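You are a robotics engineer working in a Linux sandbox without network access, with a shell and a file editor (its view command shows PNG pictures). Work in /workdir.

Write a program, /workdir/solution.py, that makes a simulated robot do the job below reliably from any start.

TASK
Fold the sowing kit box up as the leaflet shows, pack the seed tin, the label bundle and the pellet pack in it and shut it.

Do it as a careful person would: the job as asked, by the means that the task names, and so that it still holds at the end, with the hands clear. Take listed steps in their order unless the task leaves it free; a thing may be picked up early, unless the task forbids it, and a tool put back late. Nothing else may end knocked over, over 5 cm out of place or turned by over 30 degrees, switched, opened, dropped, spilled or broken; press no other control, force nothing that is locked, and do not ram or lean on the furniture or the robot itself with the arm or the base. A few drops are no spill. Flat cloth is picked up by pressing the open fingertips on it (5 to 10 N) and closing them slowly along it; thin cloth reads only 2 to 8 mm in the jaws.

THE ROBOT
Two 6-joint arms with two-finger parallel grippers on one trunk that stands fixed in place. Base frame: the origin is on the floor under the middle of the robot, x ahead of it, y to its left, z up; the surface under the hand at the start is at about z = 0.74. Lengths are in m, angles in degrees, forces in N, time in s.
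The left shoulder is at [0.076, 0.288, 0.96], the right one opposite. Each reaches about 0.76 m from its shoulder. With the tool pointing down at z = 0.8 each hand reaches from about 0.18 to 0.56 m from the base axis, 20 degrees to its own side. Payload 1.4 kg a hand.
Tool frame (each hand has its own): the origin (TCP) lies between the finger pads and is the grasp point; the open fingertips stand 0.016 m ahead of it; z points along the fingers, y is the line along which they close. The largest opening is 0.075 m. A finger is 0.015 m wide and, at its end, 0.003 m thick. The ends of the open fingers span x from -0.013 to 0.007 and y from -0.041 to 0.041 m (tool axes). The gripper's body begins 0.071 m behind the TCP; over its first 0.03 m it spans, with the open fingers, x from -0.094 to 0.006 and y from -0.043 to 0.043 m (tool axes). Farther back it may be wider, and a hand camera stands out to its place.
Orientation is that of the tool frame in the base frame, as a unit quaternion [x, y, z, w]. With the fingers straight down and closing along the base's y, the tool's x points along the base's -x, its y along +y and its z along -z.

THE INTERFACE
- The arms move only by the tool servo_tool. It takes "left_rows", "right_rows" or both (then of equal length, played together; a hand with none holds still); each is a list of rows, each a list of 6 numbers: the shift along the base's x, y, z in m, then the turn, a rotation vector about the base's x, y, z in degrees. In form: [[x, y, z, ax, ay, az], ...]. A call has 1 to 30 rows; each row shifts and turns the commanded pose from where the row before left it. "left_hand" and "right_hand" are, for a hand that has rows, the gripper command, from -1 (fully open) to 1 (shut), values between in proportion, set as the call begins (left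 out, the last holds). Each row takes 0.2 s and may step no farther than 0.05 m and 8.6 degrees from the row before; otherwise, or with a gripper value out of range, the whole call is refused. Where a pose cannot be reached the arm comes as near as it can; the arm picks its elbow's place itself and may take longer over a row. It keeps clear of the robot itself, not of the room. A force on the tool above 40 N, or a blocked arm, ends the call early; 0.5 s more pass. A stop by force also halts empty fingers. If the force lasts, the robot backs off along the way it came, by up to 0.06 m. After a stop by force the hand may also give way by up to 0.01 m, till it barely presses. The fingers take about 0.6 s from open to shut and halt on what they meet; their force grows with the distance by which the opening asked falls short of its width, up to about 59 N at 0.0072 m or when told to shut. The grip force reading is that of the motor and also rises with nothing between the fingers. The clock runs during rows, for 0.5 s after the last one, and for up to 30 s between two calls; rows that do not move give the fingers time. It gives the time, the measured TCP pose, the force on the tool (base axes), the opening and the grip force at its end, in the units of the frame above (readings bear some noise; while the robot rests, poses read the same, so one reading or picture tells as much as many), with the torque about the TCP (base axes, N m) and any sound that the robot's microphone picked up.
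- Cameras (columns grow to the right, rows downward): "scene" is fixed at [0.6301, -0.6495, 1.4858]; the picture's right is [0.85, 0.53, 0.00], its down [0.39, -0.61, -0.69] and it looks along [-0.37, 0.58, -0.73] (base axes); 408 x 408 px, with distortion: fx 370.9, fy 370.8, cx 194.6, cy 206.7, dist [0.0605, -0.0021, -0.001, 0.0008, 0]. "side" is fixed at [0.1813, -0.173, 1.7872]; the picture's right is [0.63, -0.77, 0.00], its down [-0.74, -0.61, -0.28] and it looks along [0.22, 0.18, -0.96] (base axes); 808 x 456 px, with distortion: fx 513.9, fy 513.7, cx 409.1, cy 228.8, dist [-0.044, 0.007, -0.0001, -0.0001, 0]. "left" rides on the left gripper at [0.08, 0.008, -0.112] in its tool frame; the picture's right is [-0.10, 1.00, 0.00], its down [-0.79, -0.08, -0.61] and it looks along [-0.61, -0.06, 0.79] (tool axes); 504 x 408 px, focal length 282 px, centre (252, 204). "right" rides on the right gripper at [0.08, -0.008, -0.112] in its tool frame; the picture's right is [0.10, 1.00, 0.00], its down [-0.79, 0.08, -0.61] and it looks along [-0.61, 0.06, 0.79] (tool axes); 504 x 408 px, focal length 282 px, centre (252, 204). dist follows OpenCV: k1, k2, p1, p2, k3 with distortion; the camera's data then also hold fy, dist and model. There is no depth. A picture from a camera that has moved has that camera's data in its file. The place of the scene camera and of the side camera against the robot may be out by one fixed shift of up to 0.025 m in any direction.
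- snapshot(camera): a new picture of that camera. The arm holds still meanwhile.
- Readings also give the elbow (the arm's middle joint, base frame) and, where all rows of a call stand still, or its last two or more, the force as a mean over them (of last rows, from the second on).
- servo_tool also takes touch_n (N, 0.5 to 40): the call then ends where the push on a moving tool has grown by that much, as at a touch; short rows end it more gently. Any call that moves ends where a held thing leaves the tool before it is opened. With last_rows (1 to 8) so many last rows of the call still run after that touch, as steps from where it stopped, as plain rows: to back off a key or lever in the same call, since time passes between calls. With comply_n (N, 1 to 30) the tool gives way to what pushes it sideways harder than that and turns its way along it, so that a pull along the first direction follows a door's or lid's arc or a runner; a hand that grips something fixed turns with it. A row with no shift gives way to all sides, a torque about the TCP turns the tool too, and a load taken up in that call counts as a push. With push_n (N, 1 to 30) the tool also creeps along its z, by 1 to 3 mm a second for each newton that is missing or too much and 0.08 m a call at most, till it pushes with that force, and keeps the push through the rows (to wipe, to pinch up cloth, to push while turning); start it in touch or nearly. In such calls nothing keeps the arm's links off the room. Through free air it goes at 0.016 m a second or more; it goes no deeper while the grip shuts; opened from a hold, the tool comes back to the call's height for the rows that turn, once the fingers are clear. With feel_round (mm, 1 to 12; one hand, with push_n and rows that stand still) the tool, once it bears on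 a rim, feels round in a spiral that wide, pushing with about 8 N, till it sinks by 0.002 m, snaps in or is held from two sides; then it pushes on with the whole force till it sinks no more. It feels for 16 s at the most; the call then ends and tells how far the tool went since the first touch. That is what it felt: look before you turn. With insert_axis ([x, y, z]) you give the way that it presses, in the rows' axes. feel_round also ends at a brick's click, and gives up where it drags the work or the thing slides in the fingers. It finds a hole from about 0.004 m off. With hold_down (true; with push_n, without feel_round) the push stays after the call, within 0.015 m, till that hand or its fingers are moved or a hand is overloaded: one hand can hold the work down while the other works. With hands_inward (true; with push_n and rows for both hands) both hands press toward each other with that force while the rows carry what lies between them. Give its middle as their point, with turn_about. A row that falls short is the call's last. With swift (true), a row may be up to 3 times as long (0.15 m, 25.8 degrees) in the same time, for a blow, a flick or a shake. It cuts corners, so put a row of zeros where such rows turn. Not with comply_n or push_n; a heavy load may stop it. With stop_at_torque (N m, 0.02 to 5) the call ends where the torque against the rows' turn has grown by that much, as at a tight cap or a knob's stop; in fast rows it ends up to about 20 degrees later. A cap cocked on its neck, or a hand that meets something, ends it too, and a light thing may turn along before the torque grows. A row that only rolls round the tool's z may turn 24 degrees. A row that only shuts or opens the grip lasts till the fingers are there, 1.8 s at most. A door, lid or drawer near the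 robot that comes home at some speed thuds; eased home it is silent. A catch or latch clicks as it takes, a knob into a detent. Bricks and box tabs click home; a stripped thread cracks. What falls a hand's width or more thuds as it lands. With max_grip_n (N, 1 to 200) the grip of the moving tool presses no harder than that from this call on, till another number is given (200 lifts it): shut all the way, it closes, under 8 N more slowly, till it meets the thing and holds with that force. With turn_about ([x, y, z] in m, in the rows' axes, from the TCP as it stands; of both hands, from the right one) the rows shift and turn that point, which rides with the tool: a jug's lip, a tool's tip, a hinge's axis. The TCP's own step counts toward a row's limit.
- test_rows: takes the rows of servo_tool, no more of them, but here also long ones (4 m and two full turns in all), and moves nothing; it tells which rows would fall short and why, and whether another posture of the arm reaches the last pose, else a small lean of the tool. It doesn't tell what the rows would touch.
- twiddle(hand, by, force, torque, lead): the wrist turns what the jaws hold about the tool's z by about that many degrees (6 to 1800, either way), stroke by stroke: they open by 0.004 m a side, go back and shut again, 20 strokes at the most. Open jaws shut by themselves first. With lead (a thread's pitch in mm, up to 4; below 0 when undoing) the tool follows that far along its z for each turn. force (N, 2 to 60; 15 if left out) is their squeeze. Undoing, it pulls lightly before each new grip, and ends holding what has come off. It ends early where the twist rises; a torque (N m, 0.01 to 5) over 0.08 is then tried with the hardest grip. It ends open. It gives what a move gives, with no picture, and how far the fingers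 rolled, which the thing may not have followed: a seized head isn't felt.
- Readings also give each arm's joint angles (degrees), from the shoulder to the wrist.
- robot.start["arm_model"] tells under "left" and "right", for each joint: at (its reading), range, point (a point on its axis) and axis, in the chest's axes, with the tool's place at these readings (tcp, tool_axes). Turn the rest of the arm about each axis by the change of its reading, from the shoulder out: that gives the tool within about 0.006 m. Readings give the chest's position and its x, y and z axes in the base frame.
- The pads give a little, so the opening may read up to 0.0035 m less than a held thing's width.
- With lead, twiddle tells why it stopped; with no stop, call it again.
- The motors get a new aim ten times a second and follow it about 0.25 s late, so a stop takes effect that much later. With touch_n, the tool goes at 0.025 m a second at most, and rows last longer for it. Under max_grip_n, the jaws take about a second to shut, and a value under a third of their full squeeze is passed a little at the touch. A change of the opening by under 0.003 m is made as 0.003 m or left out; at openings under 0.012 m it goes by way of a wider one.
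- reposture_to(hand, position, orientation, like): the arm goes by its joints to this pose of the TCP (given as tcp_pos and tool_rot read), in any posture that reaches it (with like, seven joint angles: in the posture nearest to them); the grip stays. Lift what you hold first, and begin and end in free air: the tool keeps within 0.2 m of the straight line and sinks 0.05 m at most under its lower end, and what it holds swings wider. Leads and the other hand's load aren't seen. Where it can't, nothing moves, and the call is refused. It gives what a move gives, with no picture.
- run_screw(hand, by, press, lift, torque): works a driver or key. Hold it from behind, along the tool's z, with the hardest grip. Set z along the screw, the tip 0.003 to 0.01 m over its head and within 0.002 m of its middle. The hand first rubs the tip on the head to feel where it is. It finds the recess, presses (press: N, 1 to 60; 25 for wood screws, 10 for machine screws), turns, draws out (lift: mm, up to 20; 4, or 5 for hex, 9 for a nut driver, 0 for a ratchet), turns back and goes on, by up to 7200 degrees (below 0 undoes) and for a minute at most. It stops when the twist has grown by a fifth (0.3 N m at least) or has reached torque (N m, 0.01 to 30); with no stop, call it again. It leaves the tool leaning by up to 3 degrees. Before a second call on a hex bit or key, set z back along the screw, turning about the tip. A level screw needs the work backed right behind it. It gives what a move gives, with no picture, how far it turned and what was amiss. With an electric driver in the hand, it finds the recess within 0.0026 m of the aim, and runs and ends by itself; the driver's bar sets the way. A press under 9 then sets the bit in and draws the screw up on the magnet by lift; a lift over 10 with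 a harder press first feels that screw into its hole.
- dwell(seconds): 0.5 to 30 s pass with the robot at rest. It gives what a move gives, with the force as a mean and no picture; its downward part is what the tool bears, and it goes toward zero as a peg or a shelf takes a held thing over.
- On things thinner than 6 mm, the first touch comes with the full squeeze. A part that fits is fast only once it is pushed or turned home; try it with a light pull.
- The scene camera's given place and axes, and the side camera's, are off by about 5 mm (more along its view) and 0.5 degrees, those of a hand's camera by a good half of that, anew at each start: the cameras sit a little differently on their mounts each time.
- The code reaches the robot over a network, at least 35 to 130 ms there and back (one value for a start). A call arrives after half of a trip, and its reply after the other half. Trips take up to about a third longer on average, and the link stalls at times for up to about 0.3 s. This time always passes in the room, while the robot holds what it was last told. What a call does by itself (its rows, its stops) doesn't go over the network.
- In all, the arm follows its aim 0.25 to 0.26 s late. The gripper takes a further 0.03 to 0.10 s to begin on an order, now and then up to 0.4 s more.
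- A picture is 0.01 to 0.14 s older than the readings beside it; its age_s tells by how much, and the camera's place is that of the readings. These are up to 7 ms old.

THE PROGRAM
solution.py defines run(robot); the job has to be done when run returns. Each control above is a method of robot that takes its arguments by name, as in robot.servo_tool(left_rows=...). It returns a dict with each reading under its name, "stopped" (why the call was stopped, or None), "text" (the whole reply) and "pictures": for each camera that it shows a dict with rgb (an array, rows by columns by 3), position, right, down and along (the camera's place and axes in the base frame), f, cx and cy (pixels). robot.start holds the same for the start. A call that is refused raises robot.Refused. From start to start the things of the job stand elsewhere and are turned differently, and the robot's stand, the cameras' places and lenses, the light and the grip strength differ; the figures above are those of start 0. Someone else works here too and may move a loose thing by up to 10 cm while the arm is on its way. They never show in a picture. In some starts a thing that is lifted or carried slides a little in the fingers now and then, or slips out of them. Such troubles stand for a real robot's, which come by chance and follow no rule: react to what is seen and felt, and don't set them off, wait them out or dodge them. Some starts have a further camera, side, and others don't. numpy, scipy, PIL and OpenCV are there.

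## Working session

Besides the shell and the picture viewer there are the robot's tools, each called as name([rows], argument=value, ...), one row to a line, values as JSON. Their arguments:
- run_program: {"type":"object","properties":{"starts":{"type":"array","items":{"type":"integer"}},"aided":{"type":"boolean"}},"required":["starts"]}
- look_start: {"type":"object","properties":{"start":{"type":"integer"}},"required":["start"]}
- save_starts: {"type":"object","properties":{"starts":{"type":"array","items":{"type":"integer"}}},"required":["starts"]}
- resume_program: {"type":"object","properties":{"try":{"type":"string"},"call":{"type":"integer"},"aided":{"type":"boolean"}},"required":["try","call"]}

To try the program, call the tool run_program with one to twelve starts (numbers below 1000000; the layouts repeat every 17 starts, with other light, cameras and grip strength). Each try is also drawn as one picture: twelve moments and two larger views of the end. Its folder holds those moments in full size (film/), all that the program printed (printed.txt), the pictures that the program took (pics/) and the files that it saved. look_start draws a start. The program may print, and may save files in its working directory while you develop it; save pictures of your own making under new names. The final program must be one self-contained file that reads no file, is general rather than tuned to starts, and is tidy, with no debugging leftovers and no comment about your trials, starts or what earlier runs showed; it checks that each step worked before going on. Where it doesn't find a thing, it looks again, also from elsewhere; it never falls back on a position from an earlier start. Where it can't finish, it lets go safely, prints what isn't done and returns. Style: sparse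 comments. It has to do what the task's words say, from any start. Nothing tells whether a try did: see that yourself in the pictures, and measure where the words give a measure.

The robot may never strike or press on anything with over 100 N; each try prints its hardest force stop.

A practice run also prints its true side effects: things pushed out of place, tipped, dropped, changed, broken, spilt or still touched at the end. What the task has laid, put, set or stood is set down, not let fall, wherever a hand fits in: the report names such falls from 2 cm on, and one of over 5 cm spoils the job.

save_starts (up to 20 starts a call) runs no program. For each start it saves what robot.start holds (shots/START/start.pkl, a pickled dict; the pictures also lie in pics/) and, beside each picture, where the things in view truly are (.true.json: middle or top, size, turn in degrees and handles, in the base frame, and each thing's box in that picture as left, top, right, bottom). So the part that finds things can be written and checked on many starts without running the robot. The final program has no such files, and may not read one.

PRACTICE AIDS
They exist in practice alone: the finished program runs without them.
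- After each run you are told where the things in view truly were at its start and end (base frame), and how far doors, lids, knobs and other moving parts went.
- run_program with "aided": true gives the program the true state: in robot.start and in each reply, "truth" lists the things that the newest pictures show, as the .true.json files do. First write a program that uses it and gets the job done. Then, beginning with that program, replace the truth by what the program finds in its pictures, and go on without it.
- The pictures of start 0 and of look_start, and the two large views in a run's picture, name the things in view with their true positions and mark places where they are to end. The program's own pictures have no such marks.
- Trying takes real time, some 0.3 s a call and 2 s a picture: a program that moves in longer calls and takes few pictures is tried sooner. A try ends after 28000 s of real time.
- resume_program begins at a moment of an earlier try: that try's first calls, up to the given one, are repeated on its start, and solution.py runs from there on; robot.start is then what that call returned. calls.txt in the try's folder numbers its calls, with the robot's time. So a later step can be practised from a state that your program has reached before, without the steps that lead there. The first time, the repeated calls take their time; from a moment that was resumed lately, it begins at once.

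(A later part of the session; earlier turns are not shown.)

```bash
cd /workdir; ls; wc -l src/*.py dev/*.py; cat mk oe; cat src/a_kin.py src/b_box.py
```

```text
dev
mk
o
oe
of
pics
runs
shots
solution.py
src
start0
tr.py
  162 src/a_kin.py
  128 src/b_box.py
  116 src/c_arms.py
   91 src/e_job.py
  274 src/f_two.py
   28 dev/col.py
   39 dev/dry.py
   16 dev/e1.py
   25 dev/e2.py
   25 dev/e3.py
   30 dev/e4.py
   30 dev/e5.py
   27 dev/e6.py
   20 dev/feas.py
   28 dev/fit0.py
   70 dev/fit1.py
   38 dev/fit2.py
   19 dev/fr.py
   29 dev/geo.py
   17 dev/hs.py
    6 dev/jl.py
   24 dev/kin.py
   15 dev/kin0.py
   11 dev/lf.py
  146 dev/lib0.py
   14 dev/mont.py
  225 dev/old_pincer.py
   18 dev/p1.py
   66 dev/shim.py
    6 dev/t1.py
   16 dev/t2.py
   10 dev/t3.py
    8 dev/t4.py
    6 dev/t5.py
   10 dev/t6.py
   25 dev/t7.py
   15 dev/top.py
 1833 total
#!/bin/bash
cd /workdir; cat src/*.py dev/shim.py "$1" > solution.py; python dev/dry.py ${2:-0}
#!/bin/bash
# latest log with the err lines joined to their calls
/workdir/o | python3 -c "
import sys,re
out=[]
for l in sys.stdin:
    l=l.rstrip()
    if l.startswith('      err') and out: out[-1]+=' |'+re.sub(r'slid \[-?0 -?0 0\] ','',l[5:]).replace('-0.0','0').replace('.0 ',' ')
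    else: out.append(l)
print('\n'.join(re.sub(r'-0\b(?!\.)','0',l)[:230] for l in out))"
import itertools

import cv2
import numpy as np
from scipy.ndimage import gaussian_filter, map_coordinates
from scipy.optimize import least_squares
from scipy.spatial.transform import Rotation as Rot

HANDS = ('left', 'right')
SIDE = {'left': 1, 'right': -1}
OTHER = {'left': 'right', 'right': 'left'}
EX, EY, EZ = np.eye(3)
DOWN = np.diag([-1.0, 1.0, -1.0])
TABLE = 0.74
TIP = 0.016
WIDE = 0.075
WRIST = np.array([0.044, 0.0, 0.1663])
LIMITS = np.array([[-148, 148], [-88, 118], [2, 175], [-88, 88], [-88, 88], [-118, 118]])
STIFFNESS = np.array([80.0, 80.0, 80.0, 10.0, 10.0, 10.0])


def vec(*v):
    return np.array(v, float)


def unit(v):
    v = np.asarray(v, float)
    return v / np.linalg.norm(v, axis=-1, keepdims=True)


def sind(a):
    return np.sin(np.radians(a))


def cosd(a):
    return np.cos(np.radians(a))


def wrap(a, period=360):
    return (a + period / 2) % period - period / 2


def rot(axis, deg):
    x, y, z = axis
    k = np.array([[0, -z, y], [z, 0, -x], [-y, x, 0]], float)
    a = np.asarray(deg, float)[..., None, None]
    return np.eye(3) + sind(a) * k + (1 - cosd(a)) * (k @ k)


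def rotvec(R):
    return Rot.from_matrix(R).as_rotvec(degrees=True)


def apply(R, v):
    return (R @ np.asarray(v, float)[..., None])[..., 0]


def shoulder(hand):
    return vec(0.06, 0.3 * SIDE[hand], 0.96)


def chain(hand, q):
    """Tool position and axes, joint points and joint axes for joint angles q (..., 6)."""
    q = np.asarray(q, float)
    p = np.broadcast_to(shoulder(hand), q.shape[:-1] + (3,))
    R = np.eye(3)
    points, axes = [], []
    links = ((EZ, 0, (0.02, 0, 0)), (EY, 0, (0, 0, 0.264)), (EY, -90, (0.245, 0, 0.06)),
             (EY, -90, (0, 0, -0.074)), (EX, 0, (0, 0, 0)), (EZ, 0, DOWN @ WRIST))
    for i, (axis, zero, link) in enumerate(links):
        R = R @ rot(axis, q[..., i] + zero)
        points.append(p)
        axes.append(R @ axis)
        p = p + R @ np.array(link, float)
    return p, R @ DOWN, np.stack(points, -2), np.stack(axes, -2)


def fk(hand, q):
    return chain(hand, q)[:2]


def ik(hand, p, R):
    """Joint angles for a tool pose, and how far (degrees) they stay from their limits."""
    w = p - R @ WRIST - shoulder(hand)
    turn = np.degrees(np.arctan2(w[..., 1], w[..., 0]))
    M = rot(EZ, -turn) @ R @ DOWN
    pitch = np.degrees(np.arctan2(M[..., 0, 2], M[..., 2, 2]))
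    lean = np.degrees(np.arcsin(np.clip(-M[..., 1, 2], -1, 1)))
    roll = np.degrees(np.arctan2(M[..., 1, 0], M[..., 1, 1]))
    r = np.hypot(w[..., 0], w[..., 1]) - 0.02 + 0.074 * sind(pitch)
    z = w[..., 2] + 0.074 * cosd(pitch)
    upper, fore, d = 0.264, np.hypot(0.245, 0.06), np.hypot(r, z)
    bend = np.arccos(np.clip((d * d - upper ** 2 - fore ** 2) / (2 * upper * fore), -1, 1))
    lift = np.degrees(np.arctan2(r, z) - np.arctan2(fore * np.sin(bend), upper + fore * np.cos(bend)))
    elbow = np.degrees(bend + np.arctan2(0.06, 0.245))
    q = np.stack([turn, lift, elbow, pitch + 180 - lift - elbow, lean, roll], -1)
    return q, np.minimum(joint_room(q), (upper + fore - d) * 500)


def joint_room(q):
    return np.minimum(q - LIMITS[:, 0], LIMITS[:, 1] - q).min(-1)


def jacobian(hand, q, point):
    p, R, points, axes = chain(hand, q)
    return np.cross(axes, p + R @ point - points).T


def hand_spheres(hand, width):
    rows = [(-0.044, 0, -0.10, 0.032), (-0.044, 0, -0.135, 0.032), (-0.044, 0, -0.166, 0.035),
            (-0.078, 0, -0.092, 0.022), (0.085, 0.008 * SIDE[hand], -0.118, 0.026), (0.03, 0, -0.125, 0.012)]
    for s in (-1, 1):
        y = s * width / 2
        rows += [(0.001, y + s * 0.002, 0.010, 0.007), (-0.005, y + s * 0.005, -0.008, 0.013),
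                 (-0.008, y + s * 0.012, -0.038, 0.018), (-0.035, y + s * 0.012, -0.042, 0.02),
                 (-0.015, s * 0.03, -0.072, 0.022), (-0.06, s * 0.03, -0.072, 0.022)]
    return np.array(rows)


def arm_spheres(hand, q, width):
    """Spheres (..., n, 4) that wrap the hand and the forearm."""
    p, R, joints, axes = chain(hand, q)
    s = hand_spheres(hand, width)
    t = vec(0, 0.2, 0.4, 0.6, 0.8, 1)[:, None]
    centres = np.concatenate([p[..., None, :] + s[:, :3] @ np.swapaxes(R, -1, -2),
                              joints[..., 4:5, :] + 0.068 * axes[..., 4:5, :],
                              joints[..., 3:4, :] * (1 - t) + joints[..., 2:3, :] * t], -2)
    radii = np.r_[s[:, 3], 0.043, 0.05, [0.04] * 5]
    return np.concatenate([centres, np.broadcast_to(radii[:, None], centres.shape[:-1] + (1,))], -1)


def sphere_gap(a, b):
    d = np.linalg.norm(a[..., :, None, :3] - b[..., None, :, :3], axis=-1)
    return (d - a[..., :, None, 3] - b[..., None, :, 3]).min((-1, -2))


def trunk_gap(spheres):
    s = spheres[..., :-3, :]
    front = np.where(s[..., 2] - s[..., 3] < 0.87, 0.16, 0.125)
    return (s[..., 0] - s[..., 3] - front).min(-1)


def finger_points(width, levels=25):
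    """Points on the fingers' edges (tool frame); the first lies midway between their tips."""
    rows = [(0.0015, 0, TIP)]
    for z in np.linspace(TIP, -0.058, levels):
        back = max(-0.004 - 0.9 * (TIP - z), -0.056)
        thick = np.interp(z, (-0.058, -0.04, -0.02, 0, TIP), (0.03, 0.024, 0.015, 0.008, 0.003))
        for x in np.linspace(back, 0.007, 2 + int(-back / 0.02)):
            rows += [(x, s * (width / 2 + t), z) for s in (-1, 1) for t in (0, thick)]
    return np.array(rows)


def hand_points(hand, width):
    """Points on the surface of the fingers, the rail, the motor and the camera (tool frame)."""
    rows = list(finger_points(width, 11)[1:])
    rows += itertools.product(np.linspace(-0.08, 0.008, 6), np.linspace(-0.048, 0.048, 7), (-0.062, -0.088))
    rows += itertools.product((-0.094,), (-0.018, 0, 0.018), (-0.075, -0.093, -0.112))
    eye = vec(0.088, 0.008 * SIDE[hand], -0.122)
    rows += [eye + rot(EY, -38) @ d for d in itertools.product((-0.021, 0, 0.021), (-0.021, 0.021), (-0.012, 0.012))]
    rows += [(x, 0, -0.125) for x in (0.01, 0.03, 0.05)]
    return np.array(rows)


CARD = 0.003
CREASE = 2.9
LEAFLET_LEAN = 20.0
LEAFLET_HEIGHT = 0.28


def mirrored(half):
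    return half + [(-x, y) for x, y in half[::-1]]


def blank_panels():
    """Name -> (parent, middle of the crease, outward direction, outline) of the flat blank."""
    panels = {
        'base': (None, (0, 0), (0, 1), mirrored([(81.5, -76.6), (81.5, 76.5)])),
        'front wall': ('base', (0, -76.6), (0, -1), mirrored([(82.5, -124.7), (82.5, -76.6)])),
        'wall top': ('front wall', (0, -124.7), (0, -1), mirrored([(79.5, -131.5), (79.5, -124.7)])),
        'inner wall': ('wall top', (0, -131.5), (0, -1), mirrored([(76.5, -177.8), (79, -131.5)])),
        'back wall': ('base', (0, 76.5), (0, 1), mirrored([(81.5, 76.5), (81.5, 124.3)])),
        'lid': ('back wall', (0, 124.3), (0, 1), mirrored([(77, 124.3), (77, 267.6)])),
        'lid flap': ('lid', (0, 267.6), (0, 1), mirrored([(73, 267.6), (61, 310.1)])),
    }
    right = {
        'side': ('base', (81.5, 0), (1, 0), [(81.5, -73.3), (130.3, -73.3), (130.3, 73.3), (81.5, 73.3)]),
        'front ear': ('side', (106.8, -73.3), (0, -1),
                      [(85, -133.2), (118, -133.2), (128.5, -115), (128.5, -73.3), (85, -73.3)]),
        'back ear': ('side', (106.8, 73.3), (0, 1), [(85, 73.3), (128.5, 73.3), (128.5, 110), (118, 130), (85, 130)]),
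        'lid wing': ('lid', (77, 198), (1, 0), [(77, 132), (86, 134.5), (95, 141), (104, 151), (112, 163),
                                                (117.7, 176), (117.7, 247), (77, 262.5)]),
    }
    for word, s in (('left', -1), ('right', 1)):
        for name, (parent, crease, out, outline) in right.items():
            panels[f'{word} {name}'] = (f'{word} side' if parent == 'side' else parent, (s * crease[0], crease[1]),
                                        (s * out[0], out[1]), [(s * x, y) for x, y in outline[::s]])
    return {name: (parent, vec(*crease, CARD * 500) / 1000, vec(*out, 0), np.array(outline) / 1000)
            for name, (parent, crease, out, outline) in panels.items()}


PANELS = blank_panels()


class Box:
    """Where the box stands and how far each crease is folded."""

    def __init__(self, x, y, yaw, angles=None):
        self.x, self.y, self.yaw = x, y, yaw
        self.angles = dict.fromkeys(PANELS, 0.0) if angles is None else dict(angles)

    def but(self, **angles):
        return Box(self.x, self.y, self.yaw, {**self.angles, **{k.replace('_', ' '): v for k, v in angles.items()}})

    def bent(self, angles):
        return Box(self.x, self.y, self.yaw, {**self.angles, **angles})

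    @property
    def axes(self):
        return rot(EZ, self.yaw)

    def world(self, p):
        return np.asarray(p, float) @ self.axes.T + (self.x, self.y, TABLE)

    def local(self, p):
        return (np.asarray(p, float) - (self.x, self.y, TABLE)) @ self.axes

    def frames(self):
        """Name -> (R, t) that take points of the flat blank to where that panel has them."""
        frames = {}
        for name, (parent, crease, out, _) in PANELS.items():
            if parent is None:
                frames[name] = self.axes, vec(self.x, self.y, TABLE)
            else:
                R, t = frames[parent]
                fold = rot(np.cross(out, EZ), self.angles[name])
                frames[name] = R @ fold, t + R @ (crease - fold @ crease)
        return frames

    def gap(self, points, skip=()):
        """The least distance to the card from each set of points (..., n, 3)."""
        least = np.full(points.shape[:-2], np.inf)
        for name, (R, t) in self.frames().items():
            if name not in skip:
                outline = PANELS[name][3]
                low, high = np.r_[outline.min(0), 0], np.r_[outline.max(0), CARD]
                p = (points - t) @ R
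                d = np.maximum(np.maximum(low - p, p - high), 0)
                least = np.minimum(least, np.sqrt((d * d).sum(-1).min(-1)))
        return least

    def flat(self):
        """The panels that lie on the table."""
        return [n for n, (R, t) in self.frames().items() if R[2, 2] > 0.97 and (R @ PANELS[n][1] + t)[2] < TABLE + 0.01]

    def hinge(self, name):
        """A point on a crease and the axis about which it folds."""
        _, crease, out, _ = PANELS[name]
        R, t = self.frames()[name]
        return R @ crease + t, R @ np.cross(out, EZ)

    def spring(self, name, angle):
        """The moment that holds a crease at an angle, from where it rests now."""
        _, crease, out, outline = PANELS[name]
        edge = outline[np.abs((outline - crease[:2]) @ out[:2]) < 0.001]
        strain = min(angle - self.angles[name], 17.5 + 0.3 * max(angle, 25))
        return CREASE * np.ptp(edge, axis=0).max() * np.radians(strain)


def rest_after(angle):
    return float(np.clip(0.62 * (angle - 18), 0, 95))


def reach_of(name):
    _, crease, out, outline = PANELS[name]
    return ((outline - crease[:2]) @ out[:2]).max()


class Leaflet:
    """The leaflet's stand, as a board that leans back from the line between its two front feet."""

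    def __init__(self, right, left):
        self.middle, self.half = (right + left) / 2, np.linalg.norm(left - right) / 2
        along = unit(left - right)
        self.axes = np.c_[np.cross(along, EZ), along, EZ]

    def gap(self, spheres):
        x, y, z = np.moveaxis((spheres[..., :3] - self.middle) @ self.axes, -1, 0)
        out = np.stack([z * sind(LEAFLET_LEAN) - x * cosd(LEAFLET_LEAN), np.abs(y) - self.half, z - LEAFLET_HEIGHT], -1)
        return (np.linalg.norm(np.maximum(out, 0), axis=-1) + np.minimum(out.max(-1), 0) - spheres[..., 3]).min(-1)
```

```bash
cd /workdir; cat src/c_arms.py src/e_job.py
```

```text
class Trouble(Exception):
    pass


class Arms:
    """Both arms, moved along paths of true joint angles."""

    def __init__(self, robot):
        self.robot = robot
        self.reading = robot.start
        self.offset = {h: np.zeros(6) for h in HANDS}
        self.aim = {h: self.read(h) for h in HANDS}

    def read(self, hand):
        return vec(*self.reading[hand + '_tcp_pos']), Rot.from_quat(self.reading[hand + '_tool_rot']).as_matrix()

    def width(self, hand):
        return self.reading[hand + '_width']

    def joints(self, hand):
        return ik(hand, *self.read(hand))[0] + self.offset[hand]

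    def aimed(self, hand):
        return ik(hand, *self.aim[hand])[0] + self.offset[hand]

    def pose(self, hand):
        return fk(hand, self.joints(hand))

    def point(self, hand, point):
        p, R = self.pose(hand)
        return p + R @ point

    def spheres(self, hand):
        return arm_spheres(hand, self.joints(hand), self.width(hand))

    def force(self, hand, point):
        """The force that the hand puts on what it touches, from how far the joints give."""
        q = self.joints(hand)
        weight = 1 / vec(0.5, 0.5, 0.5, 0.07, 0.07, 0.07)
        torque = STIFFNESS * np.radians(self.aimed(hand) - q)
        return np.linalg.lstsq(jacobian(hand, q, point).T * weight[:, None], weight * torque, rcond=None)[0]

    def run(self, paths, widths=None, step=0.03, turn=6.0, **options):
        """Plays the paths together. Returns False where the call ended early or fell short."""
        count = max(len(path) for path in paths.values())
        at = dict(self.aim)
        rows = {h: [] for h in paths}
        for i in range(count):
            moves = {}
            for h, path in paths.items():
                p, R = fk(h, path[min(i, len(path) - 1)] - self.offset[h])
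                moves[h] = np.r_[p - at[h][0], rotvec(R @ at[h][1].T)]
                at[h] = p, R
            size = max(max(np.linalg.norm(m[:3]) / step, np.linalg.norm(m[3:]) / turn) for m in moves.values())
            n = max(int(np.ceil(size - 1e-6)), 1)
            for h, m in moves.items():
                rows[h] += [(m / n).tolist()] * n
        for h, w in (widths or {}).items():
            options[h + '_hand'] = float(np.clip(1 - 2 * w / WIDE, -1, 1))
        for first in range(0, len(rows[h]), 30):
            self.reading = self.robot.servo_tool(**{h + '_rows': r[first:first + 30] for h, r in rows.items()}, **options)
            short = [h for h in paths if self.reading['stopped'] or any(k.startswith(h + ' hand out') for k in self.reading)]
            if short:
                for h in paths:
                    self.aim[h] = self.read(h)
                return False
        self.aim = at
        return True

    def move(self, hand, path, width=None, **options):
        return self.run({hand: np.atleast_2d(path)}, None if width is None else {hand: width}, **options)

    def jaws(self, hand, width, force=200, wait=4):
        """Opens or shuts the jaws where the hand is and waits till they rest."""
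        self.move(hand, [self.aimed(hand)] * wait, width, max_grip_n=force)
        for _ in range(5):
            before = self.width(hand)
            self.move(hand, [self.aimed(hand)])
            if abs(self.width(hand) - before) < 0.0007:
                break
        return self.width(hand)

    def settle(self, hand, where, R, point, tolerance=0.0012):
        """Brings a point of the tool to a place in free air and returns the aim's lead."""
        lead = np.zeros(3)
        for _ in range(5):
            self.move(hand, solve(hand, where + lead, R, point), step=0.015)
            error = where - self.point(hand, point)
            if np.linalg.norm(error * (1, 1, 0.4)) < tolerance:
                break
            lead += 0.6 * error
        return lead


def solve(hand, where, R, point, force=None):
    """Joint angles that put a point of the tool somewhere, and press there with a force."""
    q = ik(hand, where - R @ point, R)[0]
    if force is not None:
        force = np.broadcast_to(force, q.shape[:-1] + (3,))
        flat = q.reshape(-1, 6)
        torque = [jacobian(hand, a, point).T @ f for a, f in zip(flat, force.reshape(-1, 3))]
        q = q + np.degrees(np.array(torque) / STIFFNESS).reshape(q.shape)
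    return q


def most_press(hand, q, point):
    """The hardest push down that keeps the aim near enough to the tool for the arm not to count as blocked."""
    J = jacobian(hand, q, point)
    return 0.085 / np.linalg.norm(J @ (J[2] / STIFFNESS))


def pressing(hand, where, R, point, press, push=0):
    press = min(press, most_press(hand, solve(hand, where, R, point), point))
    return solve(hand, where, R, point, push - press * EZ)


PARK = {'left': vec(15, 0, 100, 60, 0, 0), 'right': vec(-15, 0, 100, 60, 0, 0)}
NOSE = vec(0.0015, 0, TIP)
CORNERS = np.array([NOSE + (x, y, 0) for x in (-0.0055, 0.0055) for y in (-0.003, 0.003)])


def astride(out, roll, lean, flip):
    """Tool axes with the jaws across a crease: rolled about it and leant along it."""
    along = np.cross(out, EZ)
    z = -EZ * cosd(lean) + along * sind(lean)
    return rot(along, roll) @ np.c_[np.cross(flip * out, z), flip * out, z]


def grid(*values):
    return np.array(list(itertools.product(*values)), float).T


def leaning(azimuth, tilt, spin):
    """Tool axes with the fingers down and the hand leant toward an azimuth."""
    return rot(EZ, azimuth) @ rot(EY, tilt) @ rot(EZ, spin - azimuth) @ DOWN


def low_corner(R):
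    return 0.0015 + np.clip(-R[2, 0] * 0.05, -0.0055, 0.0055)


class Job:
    def __init__(self, robot):
        self.arms = Arms(robot)
        self.box = None
        self.holder = None
        self.leaflet = None

    def rooms(self, hand, q, width, box=None, skip=(), tip=0.012):
        """How much room each posture leaves to the trunk, the table and the card, in steps of 2 mm."""
        p, R = fk(hand, q)
        spheres = arm_spheres(hand, q, width)
        gap = np.minimum(trunk_gap(spheres), (spheres[..., 18:, 2] - spheres[..., 18:, 3]).min(-1) - TABLE)
        shape = hand_points(hand, width)
        shape = shape[shape[:, 2] < TIP - tip]
        points = p[..., None, :] + shape @ np.swapaxes(R, -1, -2)
        gap = np.minimum(gap, ((points[..., 2] - TABLE) / np.clip((TIP - shape[:, 2]) / 0.1, 0.12, 1)).min(-1))
        gap = np.minimum(gap, self.leaflet.gap(spheres))
        if box is not None:
            gap = np.minimum(gap, 3 * (box.gap(points, skip) - 0.002))
        return gap * 500

    def room(self, hand, q, width, box=None, skip=(), other=None, tip=0.012):
        other = self.arms.spheres(OTHER[hand]) if other is None else other
        if np.ndim(width):
            return min(self.room(hand, a, w, box, skip, other, tip) for a, w in zip(q, width))
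        return min(self.rooms(hand, q, width, box, skip, tip).min(), 500 * sphere_gap(arm_spheres(hand, q, width), other).min())

    def choose(self, options, what):
        """The option with most room. Each is (cost, hand, joints, margin, keywords for room, result)."""
        best, result = -np.inf, None
        for cost, hand, q, margin, keywords, value in sorted(options, key=lambda o: o[0] - min(o[3], 20)):
            if min(margin, 20) - cost <= best or margin < 2:
                continue
            room = min(margin, 20, self.room(hand, q, **keywords))
            if room > 0 and room - cost > best:
                best, result = room - cost, value
        if result is None:
            raise Trouble(f'no way to reach {what}')
        return result

    def travel(self, hand, goal, width=None):
        """Through free air to the joint angles of the goal."""
        arms = self.arms
        start = arms.aimed(hand)
        opening = max(arms.width(hand), width or 0)

        def lifted(q, height):
            p, R = fk(hand, q)
            up, margin = ik(hand, p + vec(0, 0, height), R)
            return up if margin > 1 else np.clip(q + vec(0, -150, 0, 0, 0, 0) * height, *LIMITS.T)

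        best = None
        for height, via in itertools.product((0, 0.04, 0.08, 0.14), ([], [PARK[hand]])):
            knots = [start, lifted(start, height), *via, lifted(goal, height), goal]
            path = np.vstack([np.linspace(a, b, int(np.abs(b - a).max() / 5) + 2)[1:] for a, b in zip(knots, knots[1:])])
            score = min(self.room(hand, path, opening, self.box, tip=-0.1), 12) - 0.03 * len(path)
            if best is None or score > best[0]:
                best = score, path
        if not arms.move(hand, best[1], width, step=0.045, turn=8, max_grip_n=200):
            raise Trouble('an arm was stopped on its way')

    def park(self, hand):
        if np.abs(self.arms.aimed(hand) - PARK[hand]).max() > 3:
            self.travel(hand, PARK[hand])
```

```bash
cd /workdir; cat src/f_two.py; cat dev/shim.py dev/t5.py dev/t3.py
```

```text
    def stances(self, hand, spots, states, press):
        """Ways to press on the card with shut fingers: room, spheres, and what hold() needs."""
        R = leaning(*grid(range(0, 360, 45), (0, 15, 30, 42), range(0, 360, 30)))
        R = R[np.unique(np.round(R.reshape(-1, 9), 3) + 0.0, axis=0, return_index=True)[1]]
        corner = CORNERS[np.argmin(R[:, 2] @ CORNERS.T, axis=1)]
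        found = []
        for rank, spot in enumerate(spots):
            place = self.box.world(vec(*spot, CARD))
            q, margin = ik(hand, place - apply(R, corner), R)
            keep = np.flatnonzero(margin > 7)
            room = np.minimum(margin[keep] - 4, 20)
            for box in states:
                room = np.minimum(room, self.rooms(hand, q[keep], 0, box, box.flat()))
            for i, r in zip(keep, room):
                if r > 3:
                    weak = max(press - most_press(hand, q[i], corner[i]), 0)
                    found.append((r - 0.3 * rank - 8 * (1 + R[i, 2, 2]) - weak, q[i], (hand, place, R[i], corner[i], press)))
        return sorted(found, key=lambda f: -f[0])[:400]

    def pair(self, works, spots, states, press, push, what):
        """The best way for one hand to work while the other holds against its push, given as place and force.
        Works are (score, hand, joints, aimed joints, width, result)."""
        best, result = 0, None
        holds = {}
        for score, hand, q, aims, width, value in sorted(works, key=lambda w: -w[0])[:60]:
            other = OTHER[hand]
            if other not in holds:
                found = self.stances(other, spots, states, press)
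                postures = [[f[1], pressing(*f[2], -0.65 * push[1] * (1, 1, 0))] for f in found]
                holds[other] = found, np.array(postures).reshape(-1, 2, 6)
            found, postures = holds[other]
            if not found or score <= best:
                continue
            gaps = [sphere_gap(arm_spheres(hand, path, width)[:, None], arm_spheres(other, postures[:, k], 0)[None]).min(0)
                    for k, path in enumerate((q, aims))]
            twist = vec(*[abs(np.cross(push[0] - f[2][1], push[1])[2]) for f in found])
            quality = np.minimum([f[0] for f in found], joint_room(postures[:, 1]) + 4) - 25 * np.maximum(twist - 0.5, 0)
            total = np.minimum.reduce([quality, (gaps[0] - 0.012) * 500, (gaps[1] + 0.002) * 500, 0 * quality + score])
            i = np.argmax(total + 0.05 * quality)
            if total[i] > best:
                best, result = total[i], (total[i], value, found[i][2])
        if result is None:
            raise Trouble(f'no way to reach {what} with both hands')
        say('pair', what, round(best, 1))
        return result

    def hold(self, hand, place, R, point, press):
        arms = self.arms
        self.travel(hand, solve(hand, place + 0.07 * EZ, R, point), 0)
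        lead = arms.settle(hand, place + 0.008 * EZ, R, point, 0.003)
        arms.move(hand, solve(hand, place + lead, R, point, -3 * EZ), step=0.004)
        place = np.r_[arms.point(hand, point)[:2], place[2]]
        arms.move(hand, pressing(hand, place, R, point, press), step=0.012)
        self.holder = hand, place, R, point, press
        self.held_at = arms.point(hand, point)

    def let_go(self):
        hand, place, R, point, _ = self.holder
        self.holder = None
        place = np.r_[self.arms.point(hand, point)[:2], place[2]]
        self.arms.move(hand, [solve(hand, place + h * EZ, R, point) for h in (0, 0.02, 0.07)], step=0.02)

    def slid(self):
        hand, _, _, point, _ = self.holder
        return (self.arms.point(hand, point) - self.held_at) * (1, 1, 0)

    def bear(self, hand, path, push, width=None, **options):
        """Moves the working hand while the holding one takes up its push."""
        other, place, R, corner, press = self.holder
        paths = {hand: path, other: [pressing(other, place, R, corner, press, -0.65 * push * (1, 1, 0))]}
        if not self.arms.run(paths, None if width is None else {hand: width}, **{'step': 0.012, **options}):
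            raise Trouble('an arm was stopped')

    def follow(self, hand, places, R, point, forces, widths=None, loose=None, limit=16, **options):
        """Leads a point of the tool along places on the box; the error along the loose axes is left to the forces.
        Returns how many places were passed before the tool strayed along those."""
        arms = self.arms
        lead, felt = np.zeros(6), forces[0]
        for i, before in zip([*range(len(places)), -1], [0, *range(len(places))]):
            aim = solve(hand, places[i] + self.slid(), R[i], point[i], forces[i]) + lead
            self.bear(hand, [aim], felt + forces[i] - forces[before], None if widths is None else widths[i], **options)
            error = places[i] + self.slid() - arms.point(hand, point[i])
            stray = np.zeros(3) if loose is None else (error @ loose[i]) * loose[i]
            felt = arms.force(hand, point[i])
            say('      err', fmt(error @ self.box.axes * 1e3, 0), 'slid', fmt(self.slid() @ self.box.axes * 1e3, 0), 'ff', fmt(forces[i] @ self.box.axes), 'felt', fmt(felt @ self.box.axes))
            if np.linalg.norm(stray) > 0.009 and not MOCK:
                return before
            lead += 0.8 * (solve(hand, places[i] + self.slid() - stray, R[i], point[i]) - arms.joints(hand))
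            lead *= min(limit / np.linalg.norm(felt), 1)
        return len(places)

    def touching(self, box, name, spot, R, shape):
        """Where the tool must be to touch the outer face of a panel with its nose over a spot; and the point that touches."""
        _, crease, out, outline = PANELS[name]
        axes, t = box.frames()[name]
        local = axes.T @ R
        p = np.r_[spot, 0] - local @ shape[0]
        points = p[:, None] + shape @ np.swapaxes(local, 1, 2)
        over = ((points[..., :2] > outline.min(0) - 0.001) & (points[..., :2] < outline.max(0) + 0.001)).all(-1)
        depth = np.where(over, points[..., 2], -1)
        p[:, 2] -= depth.max(1)
        weight = np.exp((depth - depth.max(1, keepdims=True)) / 0.0005)
        return p @ axes.T + t, (weight @ shape) / weight.sum(1, keepdims=True)

    def pushing(self, box, creases, place):
        """The force at a place that holds these creases as the box has them."""
        levers = [np.cross(axis, place - point) for point, axis in map(box.hinge, creases)]
        moments = [self.box.spring(n, box.angles[n]) for n in creases]
        return np.linalg.lstsq(np.r_[levers, 0.006 * np.eye(3)], np.r_[moments, 0, 0, 0], rcond=None)[0]

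    def take_hold(self, stance, hand, q, width):
        """Keeps the present hold where it leaves room for the other hand's path, else takes the new one."""
        if self.holder:
            here = self.box.local(self.holder[1])
            near = sphere_gap(arm_spheres(hand, q, width), self.arms.spheres(self.holder[0])).min() < 0.025
            if self.holder[0] == hand or near or np.linalg.norm(here - self.box.local(stance[1])) > 0.03:
                self.let_go()
        if not self.holder:
            self.park(hand)
            self.hold(*stance)

    def push(self, name, states, spot, creases, spots, press=20):
        """Pushes a panel through these states with shut fingers."""
        box, arms = self.box, self.arms
        angles = vec(*[s.angles[name] for s in states])
        way = box.hinge(name)[1][2]
        turns = (0, 0.5, 0.8) if abs(way) > 0.5 else (0,)
        azimuth, tilt, spin, turn = grid(range(0, 360, 45), (0, 15, 30, 42), range(0, 360, 30), turns)
        shape, works = finger_points(0), []
        for hand in HANDS:
            keep = np.arange(len(spin))
            score = np.full(len(spin), 20.0)
            cost = 2 * turn + 0.05 * tilt
            joints = np.zeros((len(spin), 6, 6))
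            for k, n in enumerate(np.linspace(0, len(states) - 1, 6).round().astype(int)):
                R = leaning(azimuth[keep], tilt[keep], spin[keep] + way * turn[keep] * angles[n])
                p, point = self.touching(states[n], name, spot, R, shape)
                joints[keep, k], margin = ik(hand, p, R)
                ok = margin > 4
                keep, margin, point = keep[ok], margin[ok], point[ok]
                room = self.rooms(hand, joints[keep, k], 0, states[n], [name], tip=-1)
                score[keep] = np.minimum(score[keep], np.minimum(margin, room))
                cost[keep] += 60 * np.linalg.norm(point - shape[0], axis=1)
                keep = keep[score[keep] > 2]
            works += [(score[i] + 8 - cost[i], hand, joints[i], joints[i], 0, (hand, i)) for i in keep]
        middle = states[len(states) // 2]
        place = middle.frames()[name][0] @ np.r_[spot, 0] + middle.frames()[name][1]
        _, (hand, i), stance = self.pair(works, spots, states[::4], press, (place, self.pushing(middle, creases, place)), 'the ' + name)
        say(name, hand, azimuth[i], tilt[i], spin[i], turn[i], 'hold', stance[0], fmt(box.local(stance[1]) * 1e3), fmt(-stance[2][:, 2], 2))
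        R = leaning(azimuth[i], tilt[i], spin[i] + way * turn[i] * angles)
        p, point = map(np.concatenate, zip(*[self.touching(s, name, spot, r[None], shape) for s, r in zip(states, R)]))
        places = p + apply(R, point)
        forces = [0.6 * self.pushing(s, creases, c) for s, c in zip(states, places)]
        self.take_hold(stance, hand, ik(hand, p, R)[0], 0)
        start = places[0] - 0.016 * states[0].frames()[name][0][:, 2]
        self.travel(hand, solve(hand, start + 0.05 * EZ, R[0], point[0]), 0)
        arms.move(hand, solve(hand, start, R[0], point[0]), step=0.015)
        self.follow(hand, places, R, point, forces)
        back = np.flatnonzero(angles > rest_after(angles[-1]) - 35)[::-1]
        path = [solve(hand, places[k], R[k], point[k]) for k in back]
        last = back[-1]
        arms.move(hand, path + [solve(hand, places[last] + 0.05 * EZ, R[last], point[last])], step=0.02)

    def fold_ear(self, name, bend, spots):
        box = self.box
        side, crease, out, _ = PANELS[name]
        spot = vec(np.sign(crease[0]) * 0.109, crease[1] + 0.043 * out[1])
        states = [box.bent({name: a, side: box.angles[side] + 7 * cosd(a) * a / 100}) for a in np.linspace(box.angles[name], bend, 13)]
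        self.push(name, states, spot, [name], spots)
        box.angles[name] = rest_after(bend)

    def right_side(self, name, spots):
        box = self.box
        states = [box.bent({name: a}) for a in np.linspace(box.angles[name], 92, 5)]
        self.push(name, states, vec(np.sign(PANELS[name][1][0]) * 0.118, 0), [name], spots)

    def astride_works(self, out, states, places, rolls, points, widths, forces, skip, cost=0.0):
        """The ways to lead a finger along places with the jaws across a crease."""
        works = []
        for hand, flip, lean in itertools.product(HANDS, (1, -1), range(-40, 41, 10)):
            R, point = self.astride_tool(out, rolls, points, flip, lean)
            q, margin = ik(hand, places - apply(R, point), R)
            if margin.min() > 3:
                aims = vec(*[solve(hand, *pose) for pose in zip(places, R, point, forces)])
                room = min(self.rooms(hand, a, w, s, skip) for a, w, s in zip(q, widths, states))
                room = min(room, margin.min(), joint_room(aims).min() + 4, 500 * trunk_gap(arm_spheres(hand, aims, WIDE)).min() + 4, 20)
                works.append((room - 0.2 * abs(lean) - cost, hand, q, aims, np.mean(widths), (hand, flip, lean, q)))
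        return works

    def astride_tool(self, out, rolls, points, flip, lean):
        corner = low_corner(self.box.axes @ astride(out, 0, lean, flip))
        return self.box.axes @ astride(out, rolls, lean, flip), points * (1, flip, 1) + corner * EX

    def edge_path(self, creases, angles, spot, bite, last_roll):
        """How the outer finger carries a flap by its edge through these angles, its tip so far below that edge."""
        name = creases[-1]
        _, crease, out, _ = PANELS[name]
        states = [self.box.bent(dict.fromkeys(creases, a / len(creases))) for a in angles]
        frames = [s.frames()[name] for s in states]
        edge = crease + spot * np.cross(out, EZ) + reach_of(name) * out - CARD / 2 * EZ
        radial = vec(*[R @ out for R, _ in frames])
        rolls = np.interp(angles, (50, 130), (-6, last_roll))
        widths = np.interp(angles, (45, 90), (0.06, 0.024))
        past = angles > 90 + rolls
        bites = np.interp(angles, (55, 90), (bite, 0.011)) * (bite > 0)
        places = vec(*[t + R @ edge for R, t in frames]) - (bites * past)[:, None] * radial
        points = np.c_[0 * widths, widths / 2, TIP - bites * ~past]
        forces = vec(*[0.8 * self.pushing(s, [name], p) for s, p in zip(states, places)])
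        squeeze = np.interp(angles, (25, 60), (6, 0)) if bite else np.interp(angles / len(creases), (0, 38), (8.5, 10.5))
        return states, places, rolls, points, widths, forces - squeeze[:, None] * radial, radial

    def fold_flat(self, creases, bend, spots, holds):
        """Folds a flap that lies on the table. Friction lifts its edge a little, so that the finger then gets under it."""
        box, arms, name = self.box, self.arms, creases[-1]
        out, length, lifted = PANELS[name][2], reach_of(name), 12 + 27 * len(creases)
        works = []
        for spot, last_roll in itertools.product(spots, (-25, -6, 15)):
            path = self.edge_path(creases, vec(0, lifted), spot, 0, last_roll)
            if bend > lifted:
                more = self.edge_path(creases, np.linspace(70, bend, 5), spot, 0.008, last_roll)
                path = [a + b if isinstance(a, list) else np.r_[a, b] for a, b in zip(path, more)]
            found = self.astride_works(out, *path[:6], box.flat(), 0.05 * abs(last_roll + 6))
            works.append([(*w[:5], (*w[5], spot, last_roll)) for w in found])
        plans = []
        for spot, group in zip(spots, np.reshape(np.array(works + [None], object)[:-1], (-1, 3))):
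            try:
                edge = self.edge_path(creases, vec(0), spot, 0, 0)
                plans.append(self.pair(sum(group, []), holds, path[0][::2], 20, (edge[1][0], edge[5][0]), 'the ' + name))
            except Trouble:
                pass
        if not plans:
            raise Trouble(f'no way to reach the {name} with both hands')
        _, (hand, flip, lean, q, spot, last_roll), stance = max(plans, key=lambda p: p[0])
        say(name, hand, flip, lean, spot, last_roll, 'hold', stance[0], fmt(box.local(stance[1]) * 1e3), fmt(-stance[2][:, 2] @ box.axes, 2))
        self.take_hold(stance, hand, q, 0.04)
        outward = box.axes @ out
        for attempt in range(6):
            angle = sum(box.angles[n] for n in creases)
            height = length * sind(min(angle, 90))
            bite = min(height - 0.001, 0.011) if height > 0.006 else 0
            if bite > 0.008 and bend <= lifted:
                break
            goal = max(bend, lifted) if bite else lifted
            angles = np.r_[angle, np.arange(angle + 3, min(goal, 45), 7), np.linspace(45, goal, int(max(goal - 45, 0) / 11) + 1)]
            angles = np.minimum(angles, goal)
            states, places, rolls, points, widths, forces, radial = self.edge_path(creases, angles, spot, bite, last_roll)
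            R, point = self.astride_tool(out, rolls, points, flip, lean)
            start = places[0] + self.slid() + 0.008 * outward
            if attempt == 0:
                self.travel(hand, solve(hand, start + 0.06 * EZ, R[0], point[0]), widths[0])
            self.bear(hand, [solve(hand, start + 0.012 * EZ, R[0], point[0])], np.zeros(3), widths[0])
            start += arms.settle(hand, start + 0.006 * EZ, R[0], point[0], 0.002)
            if height < 0.014:
                self.bear(hand, [solve(hand, start, R[0], point[0], -4 * EZ)], np.zeros(3), step=0.006)
                place = np.r_[places[0][:2] + self.slid()[:2], arms.point(hand, point[0])[2]]
                self.bear(hand, [solve(hand, place, R[0], point[0], forces[0] - 3 * EZ - outward)], forces[0], step=0.008)
                places += np.outer(np.interp(angles, (45, 90), (1, 0.5)), arms.point(hand, point[0]) - self.slid() - places[0])
            passed = self.follow(hand, places, R, point, forces, widths, radial * (angles < 60)[:, None], step=0.008 if bite else 0.0025)
            reached = angles[passed - 1] if passed else angle
            box.angles.update(dict.fromkeys(creases, max(rest_after(reached / len(creases)), angle / len(creases))))
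            if reached < 90:
                here = arms.point(hand, point[0]) + 0.002 * EZ
                self.bear(hand, [solve(hand, p, R[0], point[0]) for p in (here, np.r_[start[:2], here[2]])], np.zeros(3), widths[0], step=0.015)
                continue
            back = np.flatnonzero(angles > rest_after(bend) - 25)[::-1]
            path = [solve(hand, places[k] + self.slid(), R[k], point[k]) for k in back]
            k = back[-1]
            self.bear(hand, path, np.zeros(3), 0.04, step=0.02)
            self.bear(hand, [solve(hand, places[k] + 0.05 * EZ, R[k], point[k])], np.zeros(3), step=0.02)
            return
        else:
            raise Trouble(f'the {name} did not fold')
        self.bear(hand, [solve(hand, start + 0.07 * EZ, R[0], point[0])], np.zeros(3), step=0.02)


import pickle
from PIL import Image
np.set_printoptions(precision=4, suppress=True, linewidth=170)
OFF0 = {'left': np.array([-0.6, -0.09, 0.01, -0.27, 2.12, -2.8]), 'right': np.array([0.29, 0.12, 0.14, 0.64, -1.96, -2.59])}
_f = None
MOCK = globals().get('MOCK', False)
def say(*a):
    global _f
    if _f is None: _f = open('out.txt', 'w')
    print(*a, file=_f, flush=True)
def fmt(v, n=1): return '[' + ' '.join(f'{x:.{n}f}' for x in v) + ']'
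SHORT = {n: ''.join(w[0] for w in n.split()).upper() for n in PANELS}
class Spy:
    def __init__(s, robot):
        s.robot = robot; s.start = robot.start; s.Refused = robot.Refused; s.n = 0; s.truth = {}; s.job = None; s.log = []; s.last = robot.start; s.verbose = True; s.note(robot.start); s.prev = ''
    def note(s, r):
        t = r.get('truth')
        if t: s.fresh = {x['name'].replace('sowing kit box ', ''): x for x in t}; s.truth.update(s.fresh)
    def box(s):
        b = s.truth['sowing kit box']; c = b['centre']
        A = [(PANELS[k][1][:2], np.array(s.fresh[k]['pivot'][:2]) - c[:2]) for k in ('left side', 'right side', 'back wall', 'front wall') if k in s.fresh]
        y2 = np.degrees(np.arctan2(sum(a[0] * b[1] - a[1] * b[0] for a, b in A), sum(a @ b for a, b in A))) if A else b['yaw']
        return Box(c[0], c[1], b['yaw'] + 0.5 * np.clip(wrap(y2 - b['yaw']), -1, 1), {n: s.truth[n]['now'] if n in s.truth and n != 'base' else 0.0 for n in PANELS})
    def state(s):
        if 'sowing kit box' not in s.truth: return ''
        b = s.box(); t = s.truth['sowing kit box']['tilt']
        return f'box {b.x*1e3:.0f} {b.y*1e3:.0f} {b.yaw:.1f}' + (f' tilt{t}' if t else ''), {SHORT[n]: round(a) for n, a in b.angles.items()}
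    def servo_tool(s, **k):
        r = s.robot.servo_tool(**k); s.n += 1; s.note(r); s.last = r
        odd = [f'{k}: {str(v)[:90]}' for k, v in r.items() if k not in s.start and 'joints allow' not in k and 'mean force' not in k and 'so far' not in k]
        if s.verbose or odd:
            o = f'#{s.n}'; st = s.state()
            for h in HANDS:
                if h + '_rows' in k and s.job:
                    a = s.job.arms; a.reading = r; b = s.box() if st else s.job.box
                    o += f" {h[0].upper()}{fmt(b.local(a.point(h, NOSE)) * 1e3, 0) if b else ''} w{r[h + '_width'] * 1e3:.0f} f{fmt(-np.array(r[h + '_force']) @ (b.axes if b else np.eye(3)), 0)}"
            if st:
                if s.prev:
                    o += ' ' + ' '.join(f'{n}={a}' for n, a in st[1].items() if a != s.prev[1][n]) + (' ' + st[0] if st[0] != s.prev[0] else '')
                s.prev = st
            if any('would meet' in x for x in odd):
                a = s.job.arms; P = {}
                for h in HANDS:
                    p, R = a.aim[h]
                    for row in k.get(h + '_rows', []): p = p + row[:3]; R = Rot.from_rotvec(row[3:], degrees=True).as_matrix() @ R
                    P[h] = arm_spheres(h, ik(h, p, R)[0], a.width(h))
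                odd.append(f'GAP {sphere_gap(*P.values()):.3f} trunk {min(trunk_gap(x) for x in P.values()):.3f}')
            say(o, *odd)
        return r
    def snapshot(s, camera):
        r = s.robot.snapshot(camera=camera); s.n += 1; s.note(r); return r
    def photo(s, camera, name):
        r = s.snapshot(camera); Image.fromarray(r['pictures'][camera]['rgb']).save(name + '.png')
        s.log.append((camera, name, {k: v for k, v in {**s.last, **r}.items() if k != 'text'})); pickle.dump(s.log, open('log.pkl', 'wb'))
    def __getattr__(s, k): return getattr(s.robot, k)
    def summary(s):
        st = s.state(); say('==', st[0], ' '.join(f'{n}={a}' for n, a in st[1].items() if a))
def aided_job(robot):
    spy = Spy(robot); job = Job(spy); spy.job = job; job.arms.offset = {h: OFF0[h].copy() for h in HANDS}
    def see():
        spy.snapshot('side'); job.box = spy.box(); spy.summary()
    job.leaflet = Leaflet(vec(0.616, -0.056, TABLE), vec(0.530, 0.362, TABLE))
    job.see = see; see()
    return spy, job
def run(robot):
    spy,job=aided_job(robot)
    for name,s in (('left side',-1),('right side',1)):
        job.fold_flat([name],165,[0,0.04,-0.04],[(s*x,y) for y in (0.03,-0.03,0.06,-0.06,0.1,-0.1) for x in (-0.01,0.03)])
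        if not MOCK: job.see()
    job.let_go();job.park('left');job.park('right');job.see()
def run(robot):
    spy,job=aided_job(robot)
    if MOCK: job.box=Box(.404,.086,15.1).but(left_side=72,right_side=80)
    for name in ('left front ear','right front ear'):
        job.fold_ear(name,145,[(0,0.06),(0,0.1),(0,0.15),(0,0.2)])
        if not MOCK: job.see()
    for name in ('left back ear','right back ear'):
        job.fold_ear(name,145,[(0,-0.1),(0,-0.15)])
        if not MOCK: job.see()
    job.let_go();job.park('left');job.park('right');job.see()
```

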